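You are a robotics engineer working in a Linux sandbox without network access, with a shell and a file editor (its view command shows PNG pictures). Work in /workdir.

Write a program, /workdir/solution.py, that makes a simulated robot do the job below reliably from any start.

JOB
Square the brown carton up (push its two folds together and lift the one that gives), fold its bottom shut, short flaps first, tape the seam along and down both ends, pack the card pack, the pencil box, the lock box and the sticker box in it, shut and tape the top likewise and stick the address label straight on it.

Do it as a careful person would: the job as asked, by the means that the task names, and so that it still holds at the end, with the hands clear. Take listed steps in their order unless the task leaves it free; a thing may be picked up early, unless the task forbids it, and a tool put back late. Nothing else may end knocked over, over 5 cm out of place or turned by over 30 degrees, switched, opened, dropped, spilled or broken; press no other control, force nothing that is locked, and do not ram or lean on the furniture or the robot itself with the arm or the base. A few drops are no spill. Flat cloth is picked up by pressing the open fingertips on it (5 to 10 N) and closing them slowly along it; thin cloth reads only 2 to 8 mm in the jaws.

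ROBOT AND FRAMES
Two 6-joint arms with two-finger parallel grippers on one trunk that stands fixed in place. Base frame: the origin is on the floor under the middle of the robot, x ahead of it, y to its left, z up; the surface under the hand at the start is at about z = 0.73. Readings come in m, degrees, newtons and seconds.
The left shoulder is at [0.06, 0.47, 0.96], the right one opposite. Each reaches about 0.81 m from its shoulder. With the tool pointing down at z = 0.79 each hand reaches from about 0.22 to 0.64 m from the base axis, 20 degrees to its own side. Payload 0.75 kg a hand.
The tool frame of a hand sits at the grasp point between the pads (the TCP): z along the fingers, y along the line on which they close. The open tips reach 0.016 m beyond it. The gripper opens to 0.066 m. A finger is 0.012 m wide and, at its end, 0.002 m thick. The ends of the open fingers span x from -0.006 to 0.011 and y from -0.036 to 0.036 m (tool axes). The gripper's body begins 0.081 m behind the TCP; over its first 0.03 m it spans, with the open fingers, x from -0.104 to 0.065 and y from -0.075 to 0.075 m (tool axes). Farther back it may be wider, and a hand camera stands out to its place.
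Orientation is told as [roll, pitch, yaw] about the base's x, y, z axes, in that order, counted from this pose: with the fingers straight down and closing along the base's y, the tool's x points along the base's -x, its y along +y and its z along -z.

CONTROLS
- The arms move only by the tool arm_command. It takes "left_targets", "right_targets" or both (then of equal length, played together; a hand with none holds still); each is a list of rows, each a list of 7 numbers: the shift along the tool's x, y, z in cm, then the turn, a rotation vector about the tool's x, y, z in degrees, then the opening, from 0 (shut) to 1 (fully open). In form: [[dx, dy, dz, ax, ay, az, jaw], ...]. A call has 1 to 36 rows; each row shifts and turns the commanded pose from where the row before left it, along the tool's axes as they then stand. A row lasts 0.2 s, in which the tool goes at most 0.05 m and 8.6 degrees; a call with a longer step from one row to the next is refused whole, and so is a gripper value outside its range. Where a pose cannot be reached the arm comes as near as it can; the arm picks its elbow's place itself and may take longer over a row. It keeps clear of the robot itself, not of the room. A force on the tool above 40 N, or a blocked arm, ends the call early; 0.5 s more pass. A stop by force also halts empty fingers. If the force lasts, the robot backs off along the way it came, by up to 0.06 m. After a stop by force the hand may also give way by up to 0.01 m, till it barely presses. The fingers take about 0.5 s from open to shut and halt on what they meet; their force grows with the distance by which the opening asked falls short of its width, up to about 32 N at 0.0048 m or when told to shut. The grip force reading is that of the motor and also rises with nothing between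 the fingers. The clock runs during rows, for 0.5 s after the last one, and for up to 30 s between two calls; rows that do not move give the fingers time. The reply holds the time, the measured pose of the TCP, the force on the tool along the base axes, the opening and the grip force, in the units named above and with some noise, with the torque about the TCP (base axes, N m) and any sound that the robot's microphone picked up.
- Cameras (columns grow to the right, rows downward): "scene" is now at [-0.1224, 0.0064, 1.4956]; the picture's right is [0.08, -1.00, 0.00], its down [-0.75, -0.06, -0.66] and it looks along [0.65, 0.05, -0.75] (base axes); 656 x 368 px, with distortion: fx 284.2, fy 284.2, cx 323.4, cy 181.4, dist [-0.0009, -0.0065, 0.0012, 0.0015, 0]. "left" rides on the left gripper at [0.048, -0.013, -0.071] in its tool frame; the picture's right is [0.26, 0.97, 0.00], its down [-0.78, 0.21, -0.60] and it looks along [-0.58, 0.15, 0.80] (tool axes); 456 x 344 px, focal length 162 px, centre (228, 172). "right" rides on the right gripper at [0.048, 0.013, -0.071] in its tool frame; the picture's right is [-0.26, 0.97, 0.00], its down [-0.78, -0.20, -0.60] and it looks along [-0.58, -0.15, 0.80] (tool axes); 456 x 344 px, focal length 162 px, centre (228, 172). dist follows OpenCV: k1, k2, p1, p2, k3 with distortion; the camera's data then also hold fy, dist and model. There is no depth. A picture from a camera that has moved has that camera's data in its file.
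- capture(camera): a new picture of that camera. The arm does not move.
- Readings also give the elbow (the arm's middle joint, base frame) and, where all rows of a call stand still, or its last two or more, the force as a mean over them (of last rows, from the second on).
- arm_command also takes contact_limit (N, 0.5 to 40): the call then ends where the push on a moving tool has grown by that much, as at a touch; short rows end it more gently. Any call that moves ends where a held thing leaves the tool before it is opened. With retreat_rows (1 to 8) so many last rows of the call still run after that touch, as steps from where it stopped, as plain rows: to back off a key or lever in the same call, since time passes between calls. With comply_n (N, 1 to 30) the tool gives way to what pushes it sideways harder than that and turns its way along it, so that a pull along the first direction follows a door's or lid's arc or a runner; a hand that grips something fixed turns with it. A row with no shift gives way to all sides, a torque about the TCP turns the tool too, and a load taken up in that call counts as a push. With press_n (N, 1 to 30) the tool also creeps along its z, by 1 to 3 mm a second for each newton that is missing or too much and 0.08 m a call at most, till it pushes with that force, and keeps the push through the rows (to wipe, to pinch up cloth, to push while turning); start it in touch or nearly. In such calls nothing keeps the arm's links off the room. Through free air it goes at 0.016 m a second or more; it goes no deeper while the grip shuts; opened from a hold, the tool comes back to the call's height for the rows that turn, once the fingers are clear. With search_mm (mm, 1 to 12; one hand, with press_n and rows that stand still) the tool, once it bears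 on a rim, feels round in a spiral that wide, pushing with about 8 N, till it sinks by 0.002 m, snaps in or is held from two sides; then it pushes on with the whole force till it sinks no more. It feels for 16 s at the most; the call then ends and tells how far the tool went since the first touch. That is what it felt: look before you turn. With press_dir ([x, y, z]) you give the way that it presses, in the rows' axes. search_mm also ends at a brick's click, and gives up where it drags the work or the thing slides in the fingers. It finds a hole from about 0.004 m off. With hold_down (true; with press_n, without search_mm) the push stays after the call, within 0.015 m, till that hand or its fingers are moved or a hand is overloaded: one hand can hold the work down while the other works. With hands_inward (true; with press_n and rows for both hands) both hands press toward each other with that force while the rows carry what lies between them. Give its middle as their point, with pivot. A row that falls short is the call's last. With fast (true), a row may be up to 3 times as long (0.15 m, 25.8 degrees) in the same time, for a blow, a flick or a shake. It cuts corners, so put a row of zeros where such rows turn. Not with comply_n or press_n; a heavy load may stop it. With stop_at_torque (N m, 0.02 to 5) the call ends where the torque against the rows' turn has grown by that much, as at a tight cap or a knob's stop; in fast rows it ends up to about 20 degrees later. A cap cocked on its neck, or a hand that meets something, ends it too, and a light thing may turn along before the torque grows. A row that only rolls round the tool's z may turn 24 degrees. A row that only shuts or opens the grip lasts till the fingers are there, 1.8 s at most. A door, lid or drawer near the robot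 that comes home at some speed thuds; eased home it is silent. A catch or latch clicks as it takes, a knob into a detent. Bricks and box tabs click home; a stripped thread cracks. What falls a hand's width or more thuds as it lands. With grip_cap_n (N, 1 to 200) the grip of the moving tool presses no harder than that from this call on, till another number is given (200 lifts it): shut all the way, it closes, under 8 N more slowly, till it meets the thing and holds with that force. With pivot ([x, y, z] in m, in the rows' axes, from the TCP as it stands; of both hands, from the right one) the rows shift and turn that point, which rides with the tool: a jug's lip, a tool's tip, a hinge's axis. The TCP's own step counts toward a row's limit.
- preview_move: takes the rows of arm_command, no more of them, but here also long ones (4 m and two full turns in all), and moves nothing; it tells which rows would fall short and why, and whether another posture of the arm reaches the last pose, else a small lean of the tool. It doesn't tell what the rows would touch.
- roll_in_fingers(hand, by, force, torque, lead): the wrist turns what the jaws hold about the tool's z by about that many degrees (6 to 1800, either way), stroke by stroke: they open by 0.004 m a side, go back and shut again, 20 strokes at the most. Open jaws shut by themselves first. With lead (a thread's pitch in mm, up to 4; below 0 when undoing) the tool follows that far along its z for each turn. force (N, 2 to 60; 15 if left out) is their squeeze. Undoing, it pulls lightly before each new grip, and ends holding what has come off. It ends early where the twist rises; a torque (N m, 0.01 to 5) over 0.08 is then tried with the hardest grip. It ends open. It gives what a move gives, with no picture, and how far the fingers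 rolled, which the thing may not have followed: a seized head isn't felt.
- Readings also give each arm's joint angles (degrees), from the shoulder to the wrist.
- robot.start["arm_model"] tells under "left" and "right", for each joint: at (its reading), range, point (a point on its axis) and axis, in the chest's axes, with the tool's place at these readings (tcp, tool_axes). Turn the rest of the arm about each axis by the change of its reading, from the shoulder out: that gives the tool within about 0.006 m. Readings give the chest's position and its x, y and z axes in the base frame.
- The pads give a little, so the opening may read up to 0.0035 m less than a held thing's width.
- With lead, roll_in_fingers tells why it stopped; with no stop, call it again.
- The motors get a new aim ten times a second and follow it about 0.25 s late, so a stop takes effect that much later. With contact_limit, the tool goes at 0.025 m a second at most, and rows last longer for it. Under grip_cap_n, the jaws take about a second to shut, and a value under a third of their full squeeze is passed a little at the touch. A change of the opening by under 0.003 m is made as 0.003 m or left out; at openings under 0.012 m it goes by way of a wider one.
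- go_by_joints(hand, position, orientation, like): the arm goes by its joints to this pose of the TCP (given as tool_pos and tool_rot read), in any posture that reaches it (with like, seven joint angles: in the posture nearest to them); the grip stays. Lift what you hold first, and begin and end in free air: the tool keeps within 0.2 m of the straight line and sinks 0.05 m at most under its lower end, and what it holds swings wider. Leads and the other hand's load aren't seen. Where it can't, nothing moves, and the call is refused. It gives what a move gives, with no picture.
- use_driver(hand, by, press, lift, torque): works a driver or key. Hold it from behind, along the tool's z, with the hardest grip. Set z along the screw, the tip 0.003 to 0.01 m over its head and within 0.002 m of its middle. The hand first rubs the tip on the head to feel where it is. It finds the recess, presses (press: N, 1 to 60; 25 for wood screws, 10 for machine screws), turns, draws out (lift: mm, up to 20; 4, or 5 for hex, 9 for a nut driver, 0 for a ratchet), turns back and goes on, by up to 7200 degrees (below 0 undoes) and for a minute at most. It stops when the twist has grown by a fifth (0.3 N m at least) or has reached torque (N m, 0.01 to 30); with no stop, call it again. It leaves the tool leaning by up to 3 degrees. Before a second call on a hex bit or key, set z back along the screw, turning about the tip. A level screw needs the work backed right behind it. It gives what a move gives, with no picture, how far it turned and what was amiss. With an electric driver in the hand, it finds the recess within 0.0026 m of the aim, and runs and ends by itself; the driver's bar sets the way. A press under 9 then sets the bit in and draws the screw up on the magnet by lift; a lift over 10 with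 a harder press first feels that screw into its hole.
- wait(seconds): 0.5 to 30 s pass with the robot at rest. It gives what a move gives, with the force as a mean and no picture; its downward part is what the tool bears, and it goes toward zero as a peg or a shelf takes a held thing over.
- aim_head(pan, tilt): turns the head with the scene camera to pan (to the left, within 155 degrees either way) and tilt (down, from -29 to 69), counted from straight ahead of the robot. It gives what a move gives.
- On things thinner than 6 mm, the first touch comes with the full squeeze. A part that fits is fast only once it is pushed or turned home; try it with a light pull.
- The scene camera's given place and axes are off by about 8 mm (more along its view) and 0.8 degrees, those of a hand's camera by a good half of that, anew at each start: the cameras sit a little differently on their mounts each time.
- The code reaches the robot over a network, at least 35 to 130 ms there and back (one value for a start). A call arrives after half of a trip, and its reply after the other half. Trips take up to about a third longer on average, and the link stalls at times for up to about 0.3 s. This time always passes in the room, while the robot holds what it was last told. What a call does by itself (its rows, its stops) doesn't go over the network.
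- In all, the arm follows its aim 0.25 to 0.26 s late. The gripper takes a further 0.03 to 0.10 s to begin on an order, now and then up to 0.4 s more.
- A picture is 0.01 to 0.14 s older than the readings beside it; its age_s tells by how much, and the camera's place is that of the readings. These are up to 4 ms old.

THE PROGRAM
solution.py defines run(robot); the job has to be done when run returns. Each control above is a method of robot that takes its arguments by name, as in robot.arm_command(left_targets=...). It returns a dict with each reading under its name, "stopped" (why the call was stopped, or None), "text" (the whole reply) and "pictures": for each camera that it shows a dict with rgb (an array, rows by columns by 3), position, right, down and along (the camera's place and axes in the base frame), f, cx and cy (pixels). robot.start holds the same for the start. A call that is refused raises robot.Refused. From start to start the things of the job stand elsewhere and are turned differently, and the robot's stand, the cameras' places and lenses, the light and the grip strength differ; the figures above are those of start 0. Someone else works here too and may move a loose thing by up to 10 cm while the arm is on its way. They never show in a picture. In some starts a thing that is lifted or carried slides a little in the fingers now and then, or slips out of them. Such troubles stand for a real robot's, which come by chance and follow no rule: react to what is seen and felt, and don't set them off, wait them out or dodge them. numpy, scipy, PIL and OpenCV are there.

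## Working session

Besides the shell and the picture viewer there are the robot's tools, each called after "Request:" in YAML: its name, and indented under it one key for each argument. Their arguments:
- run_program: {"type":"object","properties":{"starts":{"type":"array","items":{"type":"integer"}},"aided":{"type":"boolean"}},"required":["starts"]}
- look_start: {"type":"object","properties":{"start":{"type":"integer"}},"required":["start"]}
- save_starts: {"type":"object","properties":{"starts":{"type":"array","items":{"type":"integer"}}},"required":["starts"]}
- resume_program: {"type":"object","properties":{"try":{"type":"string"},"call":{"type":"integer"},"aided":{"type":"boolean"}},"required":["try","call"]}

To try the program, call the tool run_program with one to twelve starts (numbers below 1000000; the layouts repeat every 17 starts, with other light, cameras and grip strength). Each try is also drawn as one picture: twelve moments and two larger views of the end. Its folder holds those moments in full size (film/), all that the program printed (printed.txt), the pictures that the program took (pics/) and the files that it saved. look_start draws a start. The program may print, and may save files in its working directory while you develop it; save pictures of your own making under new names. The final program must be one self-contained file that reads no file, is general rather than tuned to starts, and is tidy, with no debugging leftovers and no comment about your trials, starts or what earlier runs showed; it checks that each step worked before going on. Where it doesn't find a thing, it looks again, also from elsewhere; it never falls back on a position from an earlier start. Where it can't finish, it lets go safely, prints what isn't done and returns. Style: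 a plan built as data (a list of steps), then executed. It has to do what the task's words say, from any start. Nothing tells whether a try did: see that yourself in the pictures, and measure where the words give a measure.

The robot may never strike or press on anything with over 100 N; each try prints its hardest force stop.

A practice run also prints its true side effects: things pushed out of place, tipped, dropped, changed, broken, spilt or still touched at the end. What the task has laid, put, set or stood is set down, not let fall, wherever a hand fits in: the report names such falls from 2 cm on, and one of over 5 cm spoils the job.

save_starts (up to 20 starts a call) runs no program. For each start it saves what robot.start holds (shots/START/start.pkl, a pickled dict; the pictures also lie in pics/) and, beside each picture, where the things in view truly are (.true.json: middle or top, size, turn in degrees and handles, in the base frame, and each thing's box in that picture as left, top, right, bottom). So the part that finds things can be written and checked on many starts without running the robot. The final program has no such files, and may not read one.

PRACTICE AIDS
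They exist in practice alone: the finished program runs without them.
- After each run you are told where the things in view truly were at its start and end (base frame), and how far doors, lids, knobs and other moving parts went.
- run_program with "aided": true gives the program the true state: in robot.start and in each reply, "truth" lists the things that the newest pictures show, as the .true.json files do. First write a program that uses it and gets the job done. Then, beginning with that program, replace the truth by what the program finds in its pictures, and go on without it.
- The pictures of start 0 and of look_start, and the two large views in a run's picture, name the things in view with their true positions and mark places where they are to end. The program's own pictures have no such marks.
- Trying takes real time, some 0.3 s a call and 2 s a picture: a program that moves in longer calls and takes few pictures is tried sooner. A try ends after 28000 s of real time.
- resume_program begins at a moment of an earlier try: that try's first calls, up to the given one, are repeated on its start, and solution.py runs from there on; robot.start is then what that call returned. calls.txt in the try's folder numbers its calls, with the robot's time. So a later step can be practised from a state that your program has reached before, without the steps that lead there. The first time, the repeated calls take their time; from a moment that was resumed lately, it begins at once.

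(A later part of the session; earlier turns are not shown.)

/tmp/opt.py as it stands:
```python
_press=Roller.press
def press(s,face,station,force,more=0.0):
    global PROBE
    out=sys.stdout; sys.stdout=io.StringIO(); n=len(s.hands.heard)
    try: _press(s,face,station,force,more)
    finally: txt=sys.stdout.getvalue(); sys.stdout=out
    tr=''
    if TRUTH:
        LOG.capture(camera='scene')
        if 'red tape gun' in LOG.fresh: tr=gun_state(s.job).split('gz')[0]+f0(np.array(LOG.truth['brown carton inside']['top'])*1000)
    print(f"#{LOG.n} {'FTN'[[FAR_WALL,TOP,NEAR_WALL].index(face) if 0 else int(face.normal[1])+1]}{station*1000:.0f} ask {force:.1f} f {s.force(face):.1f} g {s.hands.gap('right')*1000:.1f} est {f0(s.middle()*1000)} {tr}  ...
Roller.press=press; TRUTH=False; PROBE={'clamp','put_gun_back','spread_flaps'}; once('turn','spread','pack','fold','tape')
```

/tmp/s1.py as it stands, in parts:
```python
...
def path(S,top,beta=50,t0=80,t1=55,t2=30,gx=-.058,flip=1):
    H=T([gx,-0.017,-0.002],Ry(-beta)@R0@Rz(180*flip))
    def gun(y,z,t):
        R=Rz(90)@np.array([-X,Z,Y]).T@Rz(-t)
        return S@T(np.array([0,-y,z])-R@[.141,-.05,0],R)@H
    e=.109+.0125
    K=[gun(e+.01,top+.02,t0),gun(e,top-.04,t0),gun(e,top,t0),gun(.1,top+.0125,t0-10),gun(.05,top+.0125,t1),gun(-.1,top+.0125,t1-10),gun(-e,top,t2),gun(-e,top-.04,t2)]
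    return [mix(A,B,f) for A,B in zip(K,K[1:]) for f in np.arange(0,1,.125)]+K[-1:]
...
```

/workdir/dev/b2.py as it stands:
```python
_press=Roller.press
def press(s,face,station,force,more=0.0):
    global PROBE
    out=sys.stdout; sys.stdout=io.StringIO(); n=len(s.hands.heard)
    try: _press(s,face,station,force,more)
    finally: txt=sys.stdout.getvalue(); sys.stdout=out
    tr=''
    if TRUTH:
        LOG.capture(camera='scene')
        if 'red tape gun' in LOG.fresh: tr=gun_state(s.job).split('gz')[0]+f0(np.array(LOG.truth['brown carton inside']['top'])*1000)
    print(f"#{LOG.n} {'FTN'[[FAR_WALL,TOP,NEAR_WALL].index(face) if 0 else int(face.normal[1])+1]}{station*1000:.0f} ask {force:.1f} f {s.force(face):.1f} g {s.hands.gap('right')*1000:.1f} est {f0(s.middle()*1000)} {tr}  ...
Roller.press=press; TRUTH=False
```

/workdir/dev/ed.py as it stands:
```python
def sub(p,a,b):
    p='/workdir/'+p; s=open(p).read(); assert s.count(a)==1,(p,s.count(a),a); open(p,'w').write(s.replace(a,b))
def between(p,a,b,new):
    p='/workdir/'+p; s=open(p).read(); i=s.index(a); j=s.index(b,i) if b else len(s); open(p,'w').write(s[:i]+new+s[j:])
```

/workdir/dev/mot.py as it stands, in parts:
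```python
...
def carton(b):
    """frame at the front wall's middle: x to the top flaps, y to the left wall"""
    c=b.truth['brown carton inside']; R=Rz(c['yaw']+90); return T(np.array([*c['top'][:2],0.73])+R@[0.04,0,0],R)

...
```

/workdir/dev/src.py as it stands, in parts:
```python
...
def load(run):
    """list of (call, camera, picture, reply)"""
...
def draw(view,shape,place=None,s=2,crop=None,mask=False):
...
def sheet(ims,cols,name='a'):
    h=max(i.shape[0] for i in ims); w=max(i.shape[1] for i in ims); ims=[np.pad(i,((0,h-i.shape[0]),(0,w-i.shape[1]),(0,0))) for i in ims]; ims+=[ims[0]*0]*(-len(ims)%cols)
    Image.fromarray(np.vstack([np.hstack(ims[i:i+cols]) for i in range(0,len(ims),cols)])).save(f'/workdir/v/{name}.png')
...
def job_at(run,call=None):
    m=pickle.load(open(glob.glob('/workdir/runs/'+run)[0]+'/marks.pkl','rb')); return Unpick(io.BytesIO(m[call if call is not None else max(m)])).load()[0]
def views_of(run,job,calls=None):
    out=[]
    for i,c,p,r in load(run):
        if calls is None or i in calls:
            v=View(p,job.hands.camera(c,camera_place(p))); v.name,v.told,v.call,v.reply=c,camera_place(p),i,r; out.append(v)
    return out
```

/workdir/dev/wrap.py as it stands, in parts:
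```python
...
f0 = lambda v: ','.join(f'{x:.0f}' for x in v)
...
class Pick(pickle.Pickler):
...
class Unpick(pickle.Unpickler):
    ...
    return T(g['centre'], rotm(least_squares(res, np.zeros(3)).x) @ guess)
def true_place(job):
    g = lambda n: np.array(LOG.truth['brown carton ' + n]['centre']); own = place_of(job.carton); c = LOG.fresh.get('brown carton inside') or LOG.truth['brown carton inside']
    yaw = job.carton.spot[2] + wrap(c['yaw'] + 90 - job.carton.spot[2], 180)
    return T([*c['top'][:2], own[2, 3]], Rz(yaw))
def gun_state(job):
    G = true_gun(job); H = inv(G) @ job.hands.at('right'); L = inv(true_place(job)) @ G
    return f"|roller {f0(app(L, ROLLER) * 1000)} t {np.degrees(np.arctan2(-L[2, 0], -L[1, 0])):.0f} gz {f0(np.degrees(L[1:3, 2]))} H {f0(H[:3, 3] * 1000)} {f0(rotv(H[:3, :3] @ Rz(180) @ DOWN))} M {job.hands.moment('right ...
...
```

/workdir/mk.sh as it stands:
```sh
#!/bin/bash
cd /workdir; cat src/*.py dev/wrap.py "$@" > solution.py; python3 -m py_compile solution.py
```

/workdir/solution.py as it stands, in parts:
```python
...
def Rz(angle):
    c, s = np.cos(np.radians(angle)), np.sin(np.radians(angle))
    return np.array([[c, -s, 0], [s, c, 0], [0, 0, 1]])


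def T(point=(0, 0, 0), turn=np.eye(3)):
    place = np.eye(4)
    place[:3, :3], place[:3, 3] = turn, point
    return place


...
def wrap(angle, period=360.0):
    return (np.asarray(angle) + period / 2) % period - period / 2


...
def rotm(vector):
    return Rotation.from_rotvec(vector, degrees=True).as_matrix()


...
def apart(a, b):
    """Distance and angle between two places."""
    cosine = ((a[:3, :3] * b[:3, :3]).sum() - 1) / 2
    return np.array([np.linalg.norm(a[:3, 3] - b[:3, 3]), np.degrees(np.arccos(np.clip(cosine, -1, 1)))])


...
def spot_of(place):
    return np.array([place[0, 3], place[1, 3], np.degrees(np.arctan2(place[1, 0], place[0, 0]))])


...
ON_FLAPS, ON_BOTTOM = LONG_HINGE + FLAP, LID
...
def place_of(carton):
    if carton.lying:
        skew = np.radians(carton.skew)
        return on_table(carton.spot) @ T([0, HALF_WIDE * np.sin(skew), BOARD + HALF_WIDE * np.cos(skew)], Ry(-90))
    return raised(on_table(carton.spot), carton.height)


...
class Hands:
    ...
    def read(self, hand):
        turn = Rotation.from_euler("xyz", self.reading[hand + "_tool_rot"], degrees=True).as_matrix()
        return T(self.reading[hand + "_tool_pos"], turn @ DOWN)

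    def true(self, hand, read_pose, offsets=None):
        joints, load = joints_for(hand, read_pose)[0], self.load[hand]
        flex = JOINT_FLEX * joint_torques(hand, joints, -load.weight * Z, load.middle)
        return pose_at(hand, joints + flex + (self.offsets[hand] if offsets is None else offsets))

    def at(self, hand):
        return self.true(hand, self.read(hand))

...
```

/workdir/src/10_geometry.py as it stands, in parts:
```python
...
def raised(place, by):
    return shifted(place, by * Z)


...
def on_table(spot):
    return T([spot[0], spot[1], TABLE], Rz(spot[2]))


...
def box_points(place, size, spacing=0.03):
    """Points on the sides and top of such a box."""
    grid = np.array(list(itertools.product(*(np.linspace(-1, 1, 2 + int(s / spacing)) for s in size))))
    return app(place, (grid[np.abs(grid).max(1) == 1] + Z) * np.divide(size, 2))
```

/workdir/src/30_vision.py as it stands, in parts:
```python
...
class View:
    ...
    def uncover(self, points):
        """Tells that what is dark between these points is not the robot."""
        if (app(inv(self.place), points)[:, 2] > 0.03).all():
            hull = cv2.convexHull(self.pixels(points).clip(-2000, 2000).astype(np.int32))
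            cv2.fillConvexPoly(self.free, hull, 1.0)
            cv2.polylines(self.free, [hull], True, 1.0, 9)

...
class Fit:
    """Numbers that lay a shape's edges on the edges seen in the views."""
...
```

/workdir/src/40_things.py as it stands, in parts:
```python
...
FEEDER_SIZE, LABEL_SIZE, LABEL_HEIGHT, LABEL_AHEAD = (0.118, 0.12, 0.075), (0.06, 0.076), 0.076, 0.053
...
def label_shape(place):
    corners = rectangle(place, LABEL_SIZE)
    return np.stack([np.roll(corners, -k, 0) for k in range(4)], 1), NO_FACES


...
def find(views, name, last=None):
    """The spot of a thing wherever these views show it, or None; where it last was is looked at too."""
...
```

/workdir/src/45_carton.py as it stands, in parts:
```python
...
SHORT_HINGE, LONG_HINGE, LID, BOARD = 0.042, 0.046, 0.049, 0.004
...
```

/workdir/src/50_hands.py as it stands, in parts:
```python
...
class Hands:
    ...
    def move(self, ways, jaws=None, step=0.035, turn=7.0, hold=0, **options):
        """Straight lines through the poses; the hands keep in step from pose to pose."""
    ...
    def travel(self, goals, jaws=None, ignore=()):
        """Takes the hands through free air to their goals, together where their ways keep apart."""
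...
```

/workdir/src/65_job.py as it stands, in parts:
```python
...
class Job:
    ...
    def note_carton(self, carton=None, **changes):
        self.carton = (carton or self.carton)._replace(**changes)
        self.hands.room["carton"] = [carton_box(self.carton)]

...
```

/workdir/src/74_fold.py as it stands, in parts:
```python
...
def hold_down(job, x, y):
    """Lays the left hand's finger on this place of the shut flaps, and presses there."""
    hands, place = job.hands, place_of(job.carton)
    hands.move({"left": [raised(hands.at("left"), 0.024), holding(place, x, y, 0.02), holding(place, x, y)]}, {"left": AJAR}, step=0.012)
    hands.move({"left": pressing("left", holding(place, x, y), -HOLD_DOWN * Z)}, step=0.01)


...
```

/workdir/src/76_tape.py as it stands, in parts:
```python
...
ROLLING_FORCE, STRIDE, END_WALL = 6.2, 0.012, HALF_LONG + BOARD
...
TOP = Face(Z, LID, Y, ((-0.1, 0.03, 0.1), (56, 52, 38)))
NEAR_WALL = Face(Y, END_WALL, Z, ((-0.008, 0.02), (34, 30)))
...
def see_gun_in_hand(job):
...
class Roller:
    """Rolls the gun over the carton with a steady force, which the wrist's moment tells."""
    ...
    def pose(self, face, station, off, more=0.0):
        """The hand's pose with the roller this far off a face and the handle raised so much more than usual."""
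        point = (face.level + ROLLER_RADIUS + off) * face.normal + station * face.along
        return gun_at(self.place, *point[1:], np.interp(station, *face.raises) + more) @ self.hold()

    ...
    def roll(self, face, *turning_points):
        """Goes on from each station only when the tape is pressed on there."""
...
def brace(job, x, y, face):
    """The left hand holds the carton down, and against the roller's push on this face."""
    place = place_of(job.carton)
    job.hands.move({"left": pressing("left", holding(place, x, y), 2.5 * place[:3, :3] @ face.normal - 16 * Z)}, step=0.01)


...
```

View /workdir/v/a.png

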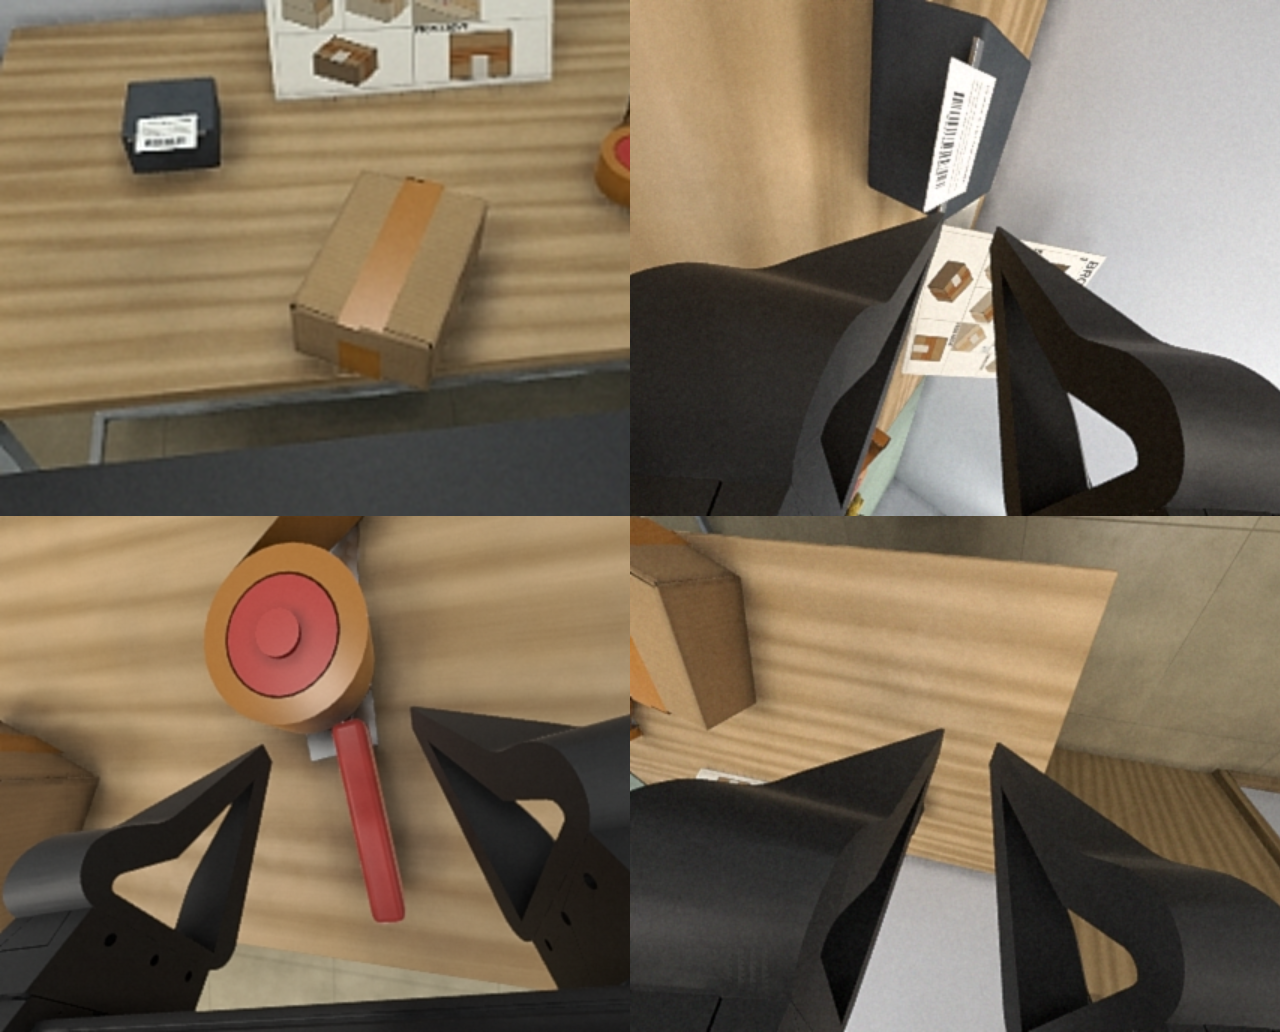

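```bash
cd /workdir
cat > rs.sh <<'E'
#!/bin/bash
# rs.sh RUNGLOB CALL [python lines] : build solution.py with the job of that call (between marks: next mark's job, commanded poses replayed)
cd /workdir; echo "$3" > /tmp/opt.py; ./mk.sh /tmp/opt.py
python3 - <<PY
import pickle,base64,glob,io,sys
d=glob.glob('runs/$1')[0]; M=pickle.load(open(d+'/marks.pkl','rb')); n=$2; print(d)
if n in M: m=M[n]
else:
    import solution as S, numpy as np
    a=max(k for k in M if k<n); b=min([k for k in M if k>n] or [a])
    j0,step,_,truth=S.Unpick(io.BytesIO(M[a])).load(); job=S.Unpick(io.BytesIO(M[b])).load()[0]; h=job.hands
    h.sent=dict(j0.hands.sent); h.jaw=dict(j0.hands.jaw)
    L=[i for i in pickle.load(open(d+'/log.pkl','rb')) if i[0] not in('joints','start')]; first=min(M)
    for name,k,r in L[a-first:n-first]:
        if 'left_tool_pos' in r: h.reading=r
        for hd in S.SIDE:
            for row in k.get(hd+'_targets',[]): h.sent[hd]=h.sent[hd]@S.T(np.array(row[:3])/100,S.rotm(row[3:6])); h.jaw[hd]=row[6]
            if r.get('stopped') and hd+'_targets' in k: h.sent[hd]=h.read(hd)
    h.aim={hd:h.true(hd,h.sent[hd]) for hd in S.SIDE}
    for hd in S.SIDE:
        e=S.apart(h.aim[hd],h.at(hd))[0]
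        if e<.025: h.aim[hd]=h.at(hd)
    f=io.BytesIO(); S.Pick(f).dump((job,step,n,truth)); m=f.getvalue()
open('solution.py','a').write('\nINIT=%r\n'%base64.b64encode(m).decode())
PY
E
cat > /tmp/e.py <<'E'
exec(open('/workdir/dev/ed.py').read())
between('dev/wrap.py','def true_place(job):','def gun_state(job):','''LASTP = [None]
def true_place(job):
    own = place_of(job.carton); F = LOG.fresh; g = lambda n: np.array(F['brown carton ' + n]['centre'])
    side = 'top' if job.carton.height == ON_BOTTOM else 'bottom'; a, b = f'front {side} flap', f'back {side} flap'
    if all('brown carton ' + n in F and F['brown carton ' + n]['now'] > 80 for n in (a, b)):
        d = g(a) - g(b); LASTP[0] = T([*(g(a) + g(b))[:2] / 2, own[2, 3]], Rz(job.carton.spot[2] + wrap(np.degrees(np.arctan2(d[1], d[0])) - job.carton.spot[2], 180)))
    if 'brown carton inside' in F:
        c = F['brown carton inside']; LASTP[0] = T([*c['top'][:2], own[2, 3]], Rz(job.carton.spot[2] + wrap(c['yaw'] + 90 - job.carton.spot[2], 180)))
    return own if LASTP[0] is None else LASTP[0]
''')
sub('dev/b2.py',"tr=gun_state(s.job).split('gz')[0]+f0(np.array(LOG.truth['brown carton inside']['top'])*1000)","tr=gun_state(s.job).split(' H')[0]+' c '+f0(spot_of(true_place(s.job))*[1000,1000,1])")
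E
python3 /tmp/e.py; grep -n "^#50[5-9]" runs/099*/log.txt | cut -c1-100; ./rs.sh 099_start14 504 "$(cat dev/b2.py)
def body(job):
    global TRUTH; TRUTH=True
    hands=job.hands; roller=Roller(job); roller.gap=.022; low, high, end = LID - 0.057, LID - 0.005, END_WALL - 0.004
    probe()
    roller.roll(TOP,.082,end); hands.view('right')
    for p in [roller.pose(TOP, end + 0.004, 0.004), roller.pose(NEAR_WALL, LID + 0.016, 0.008), roller.pose(NEAR_WALL, high, 0.01)]:
        hands.move({'right':p}, step=0.01, turn=4); probe()
    brace(job, 0.052, 0.06, NEAR_WALL)
    roller.roll(NEAR_WALL, high - 0.012, high, 0.02); hands.view('right'); hands.view('left')
"
```

```text
213:#505 T82 ask 3.0 f 6.7 g 22.0 est -3,80,53  rip
214:#506 T94 ask 3.0 f 6.5 g 22.0 est -3,91,53  
215:#507 T105 ask 3.0 f 6.2 g 22.0 est -3,101,52  rip
216:#508 752s tape:move r 147,29,943 e -1,-2,-4 F -0,1,-1 g 21.8 | 
217:#509 754s brace:move l 367,-21,837 e 19,-10,41 F 4,-5,23 g 4.4 | 
runs/099_start14
```

Request:
resume_program:
  try: "099_start14"
  call: 504
  aided: true

```text
start 14: the program ran to its end; ended at 783 s after 75 calls; force stops 1, the hardest at 48 N; side effects: parcel gun is still touched; picture: runs/100_start14/film.png
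truly, at the start (base frame, m): card pack middle [0.382, 0.125, 0.742], turned -87.0 degrees; brown carton inside top [0.447, -0.075, 0.808], turned -90.0 degrees; pencil box middle [0.55, 0.074, 0.739], turned -6.0 degrees; lock box middle [0.482, 0.229, 0.746], turned 33.0 degrees; sticker box middle [0.477, 0.318, 0.744], turned -27.0 degrees; address label middle [0.63, 0.16, 0.806], turned -90.0 degrees; brown carton front bottom flap middle [0.403, -0.075, 0.732], turned to 0.0 degrees (shut 90.0, open 0.0); brown carton left bottom flap middle [0.407, -0.045, 0.738], turned to 0.0 degrees (shut 90.0, open 0.0); brown carton back bottom flap middle [0.403, -0.225, 0.741], turned to 0.0 degrees (shut 90.0, open 0.0); brown carton left wall middle [0.487, -0.045, 0.738], turned to 2.0 degrees (shut 90.0, open 0.0); brown carton back wall middle [0.487, -0.225, 0.741], turned to 178.0 degrees (shut 90.0, open 0.0); brown carton left top flap middle [0.567, -0.045, 0.738], turned to 0.0 degrees (shut 90.0, open 0.0); brown carton front top flap middle [0.571, -0.075, 0.732], turned to 0.0 degrees (shut 90.0, open 0.0); brown carton back top flap middle [0.571, -0.225, 0.741], turned to 0.0 degrees (shut 90.0, open 0.0)
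truly, at the end (base frame, m): brown carton middle [0.329, -0.057, 0.777], turned -22.0 degrees; pencil box middle [0.37, -0.107, 0.746], turned -23.0 degrees; lock box middle [0.379, -0.105, 0.771], turned 158.0 degrees; address label middle [0.63, 0.16, 0.806], turned -90.0 degrees; brown carton front top flap middle [0.335, -0.042, 0.858], turned to -24.3 degrees (shut 90.0, open 0.0); red tape gun middle [0.229, -0.031, 0.914], turned -34.0 degrees; brown carton left top flap middle [0.235, -0.101, 0.837], turned to 61.9 degrees (shut 90.0, open 0.0); brown carton left wall middle [0.203, -0.09, 0.778], turned to 88.5 degrees (shut 90.0, open 0.0); brown carton right top flap middle [0.369, -0.156, 0.834], turned to 67.7 degrees (shut 90.0, open 0.0); brown carton right wall middle [0.402, -0.169, 0.778], turned to 88.5 degrees (shut 90.0, open 0.0); brown carton right bottom flap middle [0.366, -0.155, 0.736], turned to 89.7 degrees (shut 90.0, open 0.0); brown carton back top flap middle [0.269, -0.218, 0.857], turned to -27.9 degrees (shut 90.0, open 0.0); brown carton back wall middle [0.276, -0.201, 0.778], turned to 91.5 degrees (shut 90.0, open 0.0); label feeder middle [0.683, 0.16, 0.767], turned -90.0 degrees
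truly, parts that move: brown carton front bottom flap turns from 90 (shut) to 0 (open) degrees: 0 at the start, 0 to 90.2 on the way, 89.8 at the end; brown carton left bottom flap turns from 90 (shut) to 0 (open) degrees: 0 at the start, 0 to 0 on the way, 0 at the end; brown carton back bottom flap turns from 90 (shut) to 0 (open) degrees: 0 at the start, 0 to 90.2 on the way, 89.8 at the end; brown carton left wall turns from 90 (shut) to 0 (open) degrees: 2 at the start, 2 to 88.5 on the way, 88.5 at the end; brown carton back wall turns from 90 (shut) to 0 (open) degrees: 178 at the start, 91.5 to 178 on the way, 91.5 at the end; brown carton left top flap turns from 90 (shut) to 0 (open) degrees: 0 at the start, -1.7 to 110.2 on the way, 61.9 at the end; brown carton front top flap turns from 90 (shut) to 0 (open) degrees: 0 at the start, -27.5 to 0 on the way, -24.3 at the end; brown carton back top flap turns from 90 (shut) to 0 (open) degrees: 0 at the start, -61.4 to 1.4 on the way, -27.9 at the end
```

```bash
cd /workdir; sed -E 's/BTF.*\|roller/|roller/' runs/100*/log.txt | cut -c1-170
```

```text
   TRUE  BBF=90 |roller -18,84,36 t 48 gz 2,2 H -58,-11,-16 1,-47,3 M -0.54
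#507 T82 ask 4.0 f 0.4 g 21.8 est -13,97,35 |roller -22,99,31 t 46 gz 1,3 c 393,-112,62 
#509 T82 ask 5.0 f 2.4 g 21.8 est -12,96,32 |roller -20,98,28 t 45 gz 3,2 c 393,-112,62 
#511 T82 ask 6.0 f 4.5 g 21.8 est -12,97,31 |roller -21,98,28 t 45 gz 3,2 c 393,-112,62 
#513 T82 ask 7.0 f 5.7 g 21.8 est -12,97,30 |roller -21,98,27 t 45 gz 3,2 c 393,-112,62 
#515 T94 ask 7.3 f 4.1 g 21.8 est -15,109,28 |roller -24,109,26 t 43 gz 2,3 c 393,-112,62 
#517 T94 ask 8.3 f 5.1 g 21.8 est -15,110,28 |roller -25,109,26 t 43 gz 2,3 c 393,-112,62 
#519 T94 ask 9.0 f 6.8 g 22.0 est -15,112,26 |roller -24,111,25 t 43 gz 2,3 c 393,-112,62 
#521 T105 ask 8.7 f 5.2 g 21.8 est -19,121,24 |roller -31,120,23 t 42 gz 3,4 c 393,-112,62 
#523 T105 ask 9.3 f 5.3 g 21.8 est -19,122,23 |roller -31,120,24 t 41 gz 3,4 c 393,-112,62 
#525 T105 ask 9.8 f 6.0 g 21.8 est -19,122,23 |roller -32,121,23 t 42 gz 3,4 c 393,-112,62 
#527 759s body:move r 177,13,979 e -7,1,-9 F -0,1,-8 g 21.8 | 
   TRUE  BBF=90 |roller 39,26,52 t 45 gz 29,2 H -55,-20,-13 -1,-48,-1 M 0.53
#529 760s body:move r 142,31,965 e -8,0,-3 F 2,-6,-3 g 21.8 | 
   TRUE  BBF=90 |roller 46,40,57 t 36 gz 28,2 H -56,-20,-14 -0,-48,-1 M 0.45
#531 762s body:move r 142,31,944 e -6,-1,-3 F 0,-0,0 g 21.8 | 
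   TRUE  BBF=90 |roller 45,40,36 t 36 gz 28,2 H -56,-20,-13 -0,-48,-0 M 0.11
#533 763s brace:move l 365,8,917 e 17,19,122 F 1,-1,2 g 7.7 | 
#535 N32 ask 4.0 f -0.2 g 22.0 est -9,137,29 |roller 41,41,28 t 35 gz 29,3 c 303,-108,89 
#537 N32 ask 5.0 f -0.2 g 21.8 est -9,132,28 |roller 38,38,26 t 35 gz 30,3 c 303,-108,89 
#539 N32 ask 6.0 f -1.7 g 21.8 est -8,127,28 |roller 39,33,25 t 34 gz 29,3 c 303,-108,89 
#541 N32 ask 7.0 f -1.5 g 21.8 est -6,119,29 |roller 37,24,27 t 34 gz 29,3 c 303,-108,89 
#543 N32 ask 8.0 f -1.4 g 21.8 est -7,106,29 |roller 32,11,26 t 34 gz 29,3 c 303,-108,89 
#545 N32 ask 9.0 f -2.0 g 21.8 est -9,90,30 |roller 23,-4,28 t 33 gz 29,3 c 303,-108,89 
#547 N32 ask 10.0 f -0.2 g 21.8 est -10,90,30 |roller 22,-3,28 t 33 gz 28,4 c 303,-108,89 
#549 N38 ask 10.0 f 1.1 g 21.8 est -12,85,32 |roller 18,-5,30 t 33 gz 29,4 c 303,-108,89 
#551 N38 ask 10.0 f 1.2 g 21.8 est -12,85,32 |roller 18,-5,30 t 33 gz 29,4 c 303,-108,89 
#553 N38 ask 10.0 f 1.1 g 21.8 est -12,85,32 |roller 19,-4,29 t 34 gz 29,4 c 303,-108,89 
#555 N44 ask 10.0 f 1.7 g 21.8 est -12,84,38 |roller 18,-6,36 t 33 gz 29,4 c 303,-108,89 
#557 N44 ask 10.0 f 1.8 g 21.8 est -12,84,38 |roller 18,-6,36 t 33 gz 29,4 c 303,-108,89 
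#559 N44 ask 10.0 f 1.8 g 21.8 est -12,85,38 |roller 18,-6,36 t 33 gz 29,4 c 303,-108,89 
#561 N36 ask 10.0 f 0.5 g 21.8 est -12,86,34 |roller 19,-4,31 t 34 gz 29,4 c 303,-108,89 
#563 N36 ask 10.0 f 0.3 g 21.8 est -12,86,34 |roller 19,-4,31 t 34 gz 29,4 c 303,-108,89 
#565 N36 ask 10.0 f 0.5 g 21.8 est -12,86,34 |roller 19,-5,32 t 34 gz 29,4 c 303,-108,89 
#567 N28 ask 10.0 f -0.5 g 21.8 est -12,84,29 |roller 17,-6,28 t 33 gz 29,4 c 303,-108,89 
#569 N28 ask 10.0 f -0.7 g 21.8 est -12,85,29 |roller 18,-6,26 t 34 gz 29,4 c 303,-108,89 
#571 N28 ask 10.0 f -1.1 g 21.8 est -12,85,29 |roller 18,-6,26 t 34 gz 29,4 c 303,-108,89 
#573 N20 ask 10.0 f -5.2 g 22.0 est -9,83,27 |roller 17,-7,25 t 32 gz 30,4 c 303,-108,89 
#575 N20 ask 10.0 f -5.6 g 21.8 est -9,83,27 |roller 17,-7,25 t 32 gz 30,4 c 303,-108,89 
#577 N20 ask 10.0 f -5.3 g 21.8 est -9,83,27 |roller 17,-8,26 t 32 gz 29,4 c 303,-108,89 
real 117
```

```bash
cd /workdir; cat dev/src.py | cut -c1-220 | head -50
```

```text
import glob as _g
for _f in sorted(_g.glob('/workdir/src/*.py')): exec(compile(open(_f).read(),_f,'exec'))
import pickle,json,glob,os,sys,time
np.set_printoptions(precision=3,suppress=True,linewidth=190)
def read(r,h): return T(r[h+'_tool_pos'],Rotation.from_euler('xyz',r[h+'_tool_rot'],degrees=True).as_matrix()@DOWN)
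from PIL import Image
def load(run):
    """list of (call, camera, picture, reply)"""
    d=glob.glob('/workdir/runs/'+run)[0]; out=[]; last={}; J={}
    for f in sorted(glob.glob(d+'/pics/*.json')): J[f]=json.load(open(f))
    used=set()
    for i,(n,k,r) in enumerate(x for x in pickle.load(open(d+"/log.pkl","rb")) if x[0]!='joints'):
        last=r={**last,**r}
        for c,p in r['pictures'].items():
            f=[x for x,j in J.items() if x not in used and x.endswith(c+'.json') and np.allclose(j['position'],p['position'],atol=1e-4) and abs(j.get('age_s',0)-p.get('age_s',0))<1e-4]
            if f: used.add(f[0]); out.append((i,c,dict(p,rgb=np.array(Image.open(f[0].replace('.json','.png')).convert('RGB'))),r))
    return out
def draw(view,shape,place=None,s=2,crop=None,mask=False):
    im=view.rgb.copy()
    if mask: im[view.free<.5]=(im[view.free<.5]*.5+[0,0,90]).astype(np.uint8)
    im=cv2.resize(im,None,fx=s,fy=s,interpolation=cv2.INTER_CUBIC); P=Pieces(view,shape,place)
    if len(P.edge):
        P.nearest_edges()
        for e,f,t,h in zip(P.ends,P.found,P.trust,P.hidden[:,4]):
            a,b=((e+.5)*s-.5)*16; a,b=a*.75+b*.25,a*.25+b*.75
            cv2.line(im,tuple(a.astype(int)),tuple(b.astype(int)),(0,120,255) if h else (0,255,0) if t>.4 and abs(f)<1.5 else (255,0,0),1,cv2.LINE_AA,4)
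    if crop: im=im[int(crop[1]*s):int(crop[3]*s),int(crop[0]*s):int(crop[2]*s)]
    return im
def sheet(ims,cols,name='a'):
    h=max(i.shape[0] for i in ims); w=max(i.shape[1] for i in ims); ims=[np.pad(i,((0,h-i.shape[0]),(0,w-i.shape[1]),(0,0))) for i in ims]; ims+=[ims[0]*0]*(-len(ims)%cols)
    Image.fromarray(np.vstack([np.hstack(ims[i:i+cols]) for i in range(0,len(ims),cols)])).save(f'/workdir/v/{name}.png')
SURVEYS={int(d.split('start')[1])%17:os.path.basename(d) for d in sorted(glob.glob('/workdir/runs/071_*'))+sorted(glob.glob('/workdir/runs/07[23]_*'))}
def truth_of(L):
    tr={}
    for i,c,p,r in L:
        for t in r.get('truth',[]): tr[t['name']]=t
    return tr
def true_spots(tr):
    o={n:np.array([*tr[n]['centre'][:2],tr[n]['yaw']]) for n in ITEMS}
    c=tr['brown carton inside']; o['flat']=np.array([*(np.array(c['top'])+Rz(c['yaw']+90)@[.04,0,0])[:2],c['yaw']+90])
    o['gun']=np.array([*tr['red tape gun']['centre'][:2],tr['red tape gun']['yaw']]); t=tr['label feeder']; o['feeder']=np.array([*t['centre'][:2],t['yaw']+90]); return o
def miss(n,a,b):
    d=np.array(a)-b; d[2]=wrap(d[2],90 if n=='sticker box' else 180 if n in ITEMS else 360); return d*[1000,1000,1]
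import io
class Unpick(pickle.Unpickler):
    def persistent_load(s,n): return globals()[n]
def job_at(run,call=None):
    m=pickle.load(open(glob.glob('/workdir/runs/'+run)[0]+'/marks.pkl','rb')); return Unpick(io.BytesIO(m[call if call is not None else max(m)])).load()[0]
def views_of(run,job,calls=None):
    out=[]
```

```bash
cd /workdir && cat > /tmp/t1.py <<'E'
import sys; sys.path.insert(0,'/workdir/dev')
from src import *
job=job_at('099_start14',542)
V=views_of('099_start14',job,range(543,562)); print([(v.name) for v in V])
ims=[]
V=[v for v in V]
for k in range(0,len(V)-1,2):
    views=V[k:k+2]
    sp=find(views,'feeder'); print('feeder',sp, find(views[:1],'feeder'))
    if sp is None: sp=job.spots['feeder']
    label=on_table(sp)@T([-LABEL_AHEAD,0,LABEL_HEIGHT])
    for v in views: v.uncover(box_points(on_table(sp),FEEDER_SIZE,1))
    place=lambda values: label @ T([*values[:2], 0], Rz(values[2]))
    for vs in (views[:1],views):
        t=time.time(); fit=Fit(vs,lambda v:label_shape(place(v)),np.zeros(3),(.008,.008,6))
        print('  ',len(vs),spot_of(place(fit.values)),round(fit.score,2),fit.seen,fit.doubt,round(time.time()-t,2))
    if k in(2,6): ims+= [draw(views[1],label_shape(place(fit.values)),s=2,crop=(100,0,350,200),mask=True), draw(views[0],label_shape(place(fit.values)),s=5,crop=(220,110,320,190),mask=True)]
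sheet(ims,2)
E
python3 /tmp/t1.py
```

```text
[]Traceback (most recent call last):
  File "/tmp/t1.py", line 18, in <module>
    sheet(ims,2)
    ~~~~~^^^^^^^
  File "/workdir/dev/src.py", line 30, in sheet
    h=max(i.shape[0] for i in ims); w=max(i.shape[1] for i in ims); ims=[np.pad(i,((0,h-i.shape[0]),(0,w-i.shape[1]),(0,0))) for i in ims]; ims+=[ims[0]*0]*(-len(ims)%cols)
ValueError: max() iterable argument is empty
```

View /workdir/v/a.png

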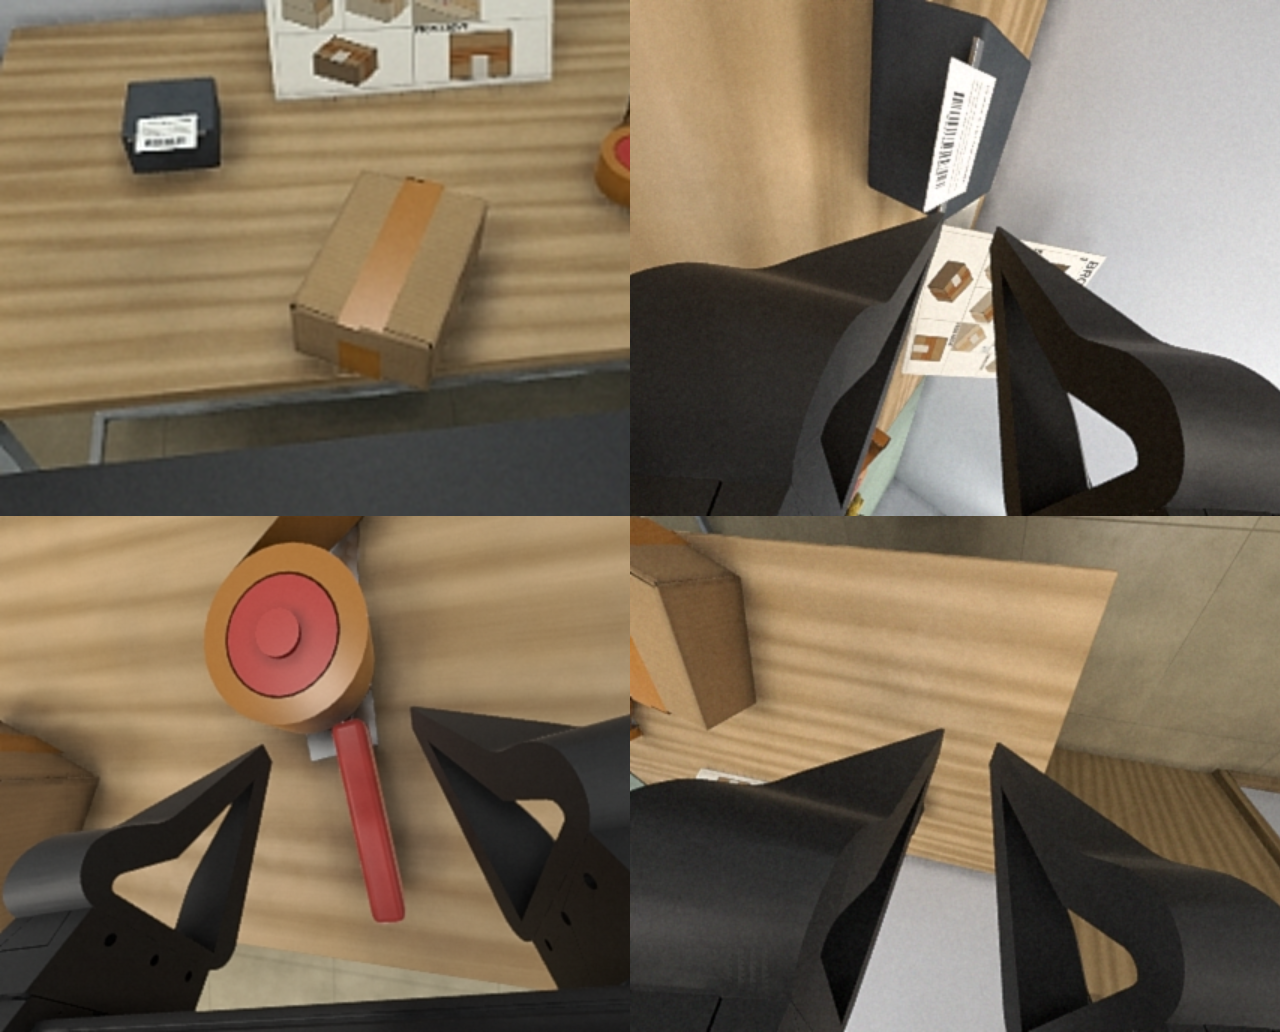

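```bash
cd /workdir && sed -i 's/range(543,562)/range(285,304)/' /tmp/t1.py && python3 /tmp/t1.py
```

```text
['scene', 'left', 'scene', 'left', 'scene', 'left', 'scene', 'left', 'scene', 'left', 'scene', 'left', 'scene', 'left']
feeder [0.69  0.154 4.   ] [0.698 0.156 0.   ]
   1 [0.637 0.15  4.   ] 0.0 4 [0.008 0.008 6.   ] 0.01
   2 [0.637 0.15  4.   ] 0.0 8 [0.008 0.008 6.   ] 0.02
feeder [0.692 0.154 0.   ] [0.688 0.156 0.   ]
   1 [0.639 0.154 0.   ] 0.0 4 [0.008 0.008 6.   ] 0.01
   2 [ 0.639  0.155 -0.106] 0.0 16 [0.008 0.007 5.982] 0.02
feeder [0.692 0.154 0.   ] [0.688 0.156 0.   ]
   1 [0.639 0.154 0.   ] 0.0 4 [0.008 0.008 6.   ] 0.01
   2 [0.639 0.154 0.   ] 0.0 16 [0.008 0.008 6.   ] 0.02
feeder None [0.676 0.156 0.   ]
   1 [0.645 0.156 0.   ] 0.0 4 [0.008 0.008 6.   ] 0.01
   2 [0.645 0.156 0.   ] 0.0 15 [0.008 0.008 6.   ] 0.02
feeder None [0.676 0.156 0.   ]
   1 [0.645 0.156 0.   ] 0.0 4 [0.008 0.008 6.   ] 0.01
   2 [0.645 0.156 0.   ] 0.0 15 [0.008 0.008 6.   ] 0.02
feeder [0.686 0.152 0.   ] [0.698 0.156 0.   ]
   1 [0.633 0.152 0.   ] 0.0 4 [0.008 0.008 6.   ] 0.01
   2 [0.633 0.152 0.   ] 0.0 8 [0.008 0.008 6.   ] 0.01
feeder [0.692 0.158 0.   ] [0.686 0.156 0.   ]
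   1 [ 0.639  0.162 -0.004] 0.0 4 [0.008 0.007 6.   ] 0.01
   2 [0.639 0.158 0.   ] 0.0 16 [0.008 0.008 6.   ] 0.02
```

```bash
cd /workdir && grep -n "label_shape" src/*.py | cut -c1-160; sed -n '/^def plain/,/^def joined/p;/^def box_shape/,/^def label_shape/p' src/40_things.py; sed -i 's/label_shape(place(v))/(outline([rectangle(place(v),LABEL_SIZE)]),NO_FACES)/; s/label_shape(place(fit.values))/(outline([rectangle(place(fit.values),LABEL_SIZE)]),NO_FACES)/g' /tmp/t1.py && python3 /tmp/t1.py
```

```text
src/40_things.py:46:def label_shape(place):
src/80_label.py:16:    fit = Fit(views, lambda values: label_shape(place(values)), np.zeros(3), spread)
def plain(lines):
    return np.tile(lines, (1, 2, 1))


def outline(faces):
    return plain(np.stack([faces, np.roll(faces, -1, axis=1)], 2).reshape(-1, 2, 3))


def joined(shapes):
def box_shape(place, size):
    """Edges and faces of a box that stands on the origin of its place."""
    low, high = rectangle(place, size), rectangle(place @ T(size[2] * Z), size)
    after, before = [1, 2, 3, 0], [3, 0, 1, 2]
    edges = [(low, low[after], low[before], high), (high, high[after], high[before], low), (low, high, low[after], low[before])]
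    return np.vstack([np.stack(edge, 1) for edge in edges]), np.vstack([[high], np.stack([low, low[after], high[after], high], 1)])


def label_shape(place):
['scene', 'left', 'scene', 'left', 'scene', 'left', 'scene', 'left', 'scene', 'left', 'scene', 'left', 'scene', 'left']
feeder [0.69  0.154 4.   ] [0.698 0.156 0.   ]
   1 [0.636 0.155 3.983] 0.52 4 [0.004 0.003 6.   ] 0.01
   2 [0.639 0.154 3.991] 0.59 8 [0.003 0.002 6.   ] 0.02
feeder [0.692 0.154 0.   ] [0.688 0.156 0.   ]
   1 [0.639 0.152 0.004] 0.56 4 [0.004 0.003 6.   ] 0.01
   2 [ 0.627  0.158 -0.559] 0.73 16 [0.001 0.    1.3  ] 0.02
feeder [0.692 0.154 0.   ] [0.688 0.156 0.   ]
   1 [0.642 0.152 0.01 ] 0.45 4 [0.005 0.003 6.   ] 0.01
   2 [ 0.627  0.158 -0.6  ] 0.74 16 [0.001 0.    1.289] 0.02
feeder None [0.676 0.156 0.   ]
   1 [ 0.639  0.155 -0.009] 0.56 4 [0.004 0.003 6.   ] 0.01
   2 [ 0.627  0.158 -0.538] 0.71 16 [0.001 0.    1.34 ] 0.02
feeder None [0.676 0.156 0.   ]
   1 [ 0.64   0.155 -0.009] 0.55 4 [0.004 0.003 6.   ] 0.01
   2 [ 0.635  0.159 -0.427] 0.63 16 [0.001 0.    1.537] 0.02
feeder [0.686 0.152 0.   ] [0.698 0.156 0.   ]
   1 [ 0.633  0.155 -0.019] 0.52 4 [0.004 0.003 6.   ] 0.01
   2 [ 0.635  0.155 -0.005] 0.57 8 [0.003 0.002 6.   ] 0.02
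feeder [0.692 0.158 0.   ] [0.686 0.156 0.   ]
   1 [0.638 0.154 0.003] 0.54 4 [0.004 0.003 6.   ] 0.01
   2 [ 0.627  0.159 -0.507] 0.72 16 [0.001 0.    1.336] 0.02
```

View /workdir/v/a.png

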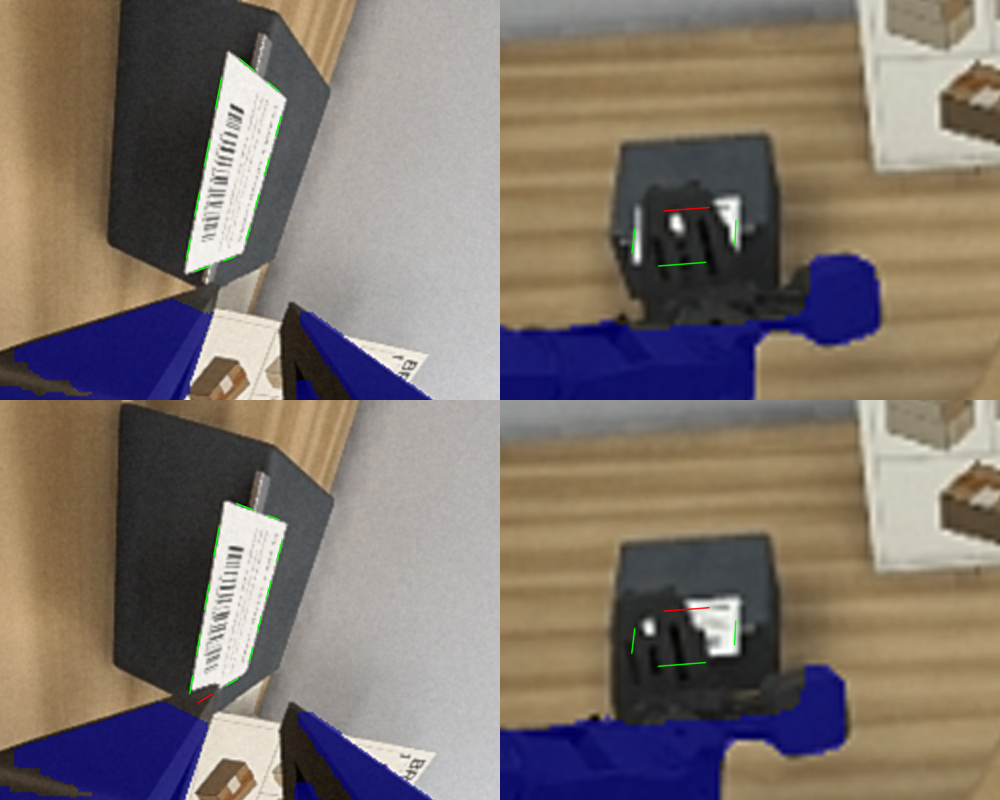

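```bash
cd /workdir && cat > dev/b3.py <<'E'
def body(job):
    global TRUTH
    TRUTH=False
    hands=job.hands; low, high, end = LID - 0.057, LID - 0.005, END_WALL - 0.004
    hands.travel({"right": raised(Roller(job).pose(TOP, -.09, 0.02), 0.05)}); see_gun_in_hand(job); roller=Roller(job)
    hands.move({"right": roller.pose(TOP, -.09, 0.008)},step=.015); brace(job, -0.018, 0.04, TOP)
    out=sys.stdout; sys.stdout=io.StringIO(); roller.roll(TOP,-.09,-.02); hold_down(job, 0.052, 0.06); roller.roll(TOP,-.01,.02); sys.stdout=out
    hands.move({"right": roller.pose(TOP, .03, 0.12)},step=.02)
    TRUTH=True
    for a,b in ((.06,.09),(.06,.108),(.068,.108),(.076,.108)):
        print('=== trial',a,b); roller.face=TOP
        hands.move({"right": [roller.pose(TOP, a, 0.04),roller.pose(TOP, a, 0.006)]},step=.02); 
        roller.roll(TOP,a,b)
        hands.move({"right": [roller.pose(TOP, end + 0.004, 0.004), roller.pose(NEAR_WALL, LID + 0.016, 0.008), roller.pose(NEAR_WALL, high, 0.01)]}, step=0.01, turn=4)
        brace(job, 0.052, 0.06, NEAR_WALL)
        roller.roll(NEAR_WALL, .03, .006)
        hands.move({"right": roller.pose(NEAR_WALL, .02, 0.025, 5)},step=.012)
        hands.move({"right": roller.pose(NEAR_WALL, LID+.03, 0.025, 12)},step=.015)
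        hands.move({"right": roller.pose(NEAR_WALL, LID+.11, 0.02, 20)},step=.02)
        brace(job, 0.052, 0.06, TOP)
        job.note_carton(spot=spot_of(true_place(job))); roller.place=place_of(job.carton)
E
./rs.sh 094_start14 165 "$(cat dev/b2.py dev/b3.py)"
```

```text
runs/094_start14
```

Request:
resume_program:
  try: "094_start14"
  call: 165
  aided: true

```text
start 14: the program ran to its end; ended at 439 s after 207 calls; force stops 0; side effects: parcel gun is still touched; parcel back bottom is still touched; picture: runs/101_start14/film.png
truly, at the start (base frame, m): card pack middle [0.382, 0.125, 0.742], turned -87.0 degrees; brown carton inside top [0.447, -0.075, 0.808], turned -90.0 degrees; pencil box middle [0.55, 0.074, 0.739], turned -6.0 degrees; lock box middle [0.482, 0.229, 0.746], turned 33.0 degrees; sticker box middle [0.477, 0.318, 0.744], turned -27.0 degrees; address label middle [0.63, 0.16, 0.806], turned -90.0 degrees; brown carton front bottom flap middle [0.403, -0.075, 0.732], turned to 0.0 degrees (shut 90.0, open 0.0); brown carton left bottom flap middle [0.407, -0.045, 0.738], turned to 0.0 degrees (shut 90.0, open 0.0); brown carton back bottom flap middle [0.403, -0.225, 0.741], turned to 0.0 degrees (shut 90.0, open 0.0); brown carton left wall middle [0.487, -0.045, 0.738], turned to 2.0 degrees (shut 90.0, open 0.0); brown carton back wall middle [0.487, -0.225, 0.741], turned to 178.0 degrees (shut 90.0, open 0.0); brown carton left top flap middle [0.567, -0.045, 0.738], turned to 0.0 degrees (shut 90.0, open 0.0); brown carton front top flap middle [0.571, -0.075, 0.732], turned to 0.0 degrees (shut 90.0, open 0.0); brown carton back top flap middle [0.571, -0.225, 0.741], turned to 0.0 degrees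 (shut 90.0, open 0.0)
truly, at the end (base frame, m): card pack middle [0.388, 0.396, 0.742], turned -179.0 degrees; brown carton inside top [0.469, -0.028, 0.891], turned 21.0 degrees; pencil box middle [0.546, 0.396, 0.739], turned -179.0 degrees; lock box middle [0.482, 0.229, 0.746], turned 33.0 degrees; sticker box middle [0.477, 0.318, 0.744], turned -27.0 degrees; address label middle [0.63, 0.16, 0.806], turned -90.0 degrees; brown carton left bottom flap middle [0.408, -0.053, 0.893], turned to 89.7 degrees (shut 90.0, open 0.0); red tape gun middle [0.284, -0.107, 1.003], turned 19.0 degrees; brown carton back bottom flap middle [0.461, 0.011, 0.897], turned to 90.0 degrees (shut 90.0, open 0.0); brown carton left wall middle [0.372, -0.065, 0.851], turned to 87.6 degrees (shut 90.0, open 0.0); brown carton back wall middle [0.447, 0.046, 0.851], turned to 92.4 degrees (shut 90.0, open 0.0); brown carton front bottom flap middle [0.483, -0.063, 0.897], turned to 90.0 degrees (shut 90.0, open 0.0); brown carton right bottom flap middle [0.536, 0.0, 0.893], turned to 89.7 degrees (shut 90.0, open 0.0); brown carton left top flap middle [0.372, -0.065, 0.772], turned to -0.6 degrees (shut 90.0, open 0.0); brown carton back top flap middle [0.447, 0.046, 0.768], turned to -0.1 degrees (shut 90.0, open 0.0); label feeder middle [0.683, 0.16, 0.767], turned -90.0 degrees
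truly, parts that move: brown carton front bottom flap turns from 90 (shut) to 0 (open) degrees: 0 at the start, 0 to 90.3 on the way, 90 at the end; brown carton left bottom flap turns from 90 (shut) to 0 (open) degrees: 0 at the start, 0 to 90 on the way, 89.7 at the end; brown carton back bottom flap turns from 90 (shut) to 0 (open) degrees: 0 at the start, 0 to 90.3 on the way, 90 at the end; brown carton left wall turns from 90 (shut) to 0 (open) degrees: 2 at the start, 2 to 87.6 on the way, 87.6 at the end; brown carton back wall turns from 90 (shut) to 0 (open) degrees: 178 at the start, 92.4 to 178 on the way, 92.4 at the end; brown carton left top flap turns from 90 (shut) to 0 (open) degrees: 0 at the start, -0.6 to 0 on the way, -0.6 at the end; brown carton front top flap turns from 90 (shut) to 0 (open) degrees: 0 at the start, -1.8 to 0 on the way, -0.3 at the end; brown carton back top flap turns from 90 (shut) to 0 (open) degrees: 0 at the start, -0.7 to 0.2 on the way, -0.1 at the end
```

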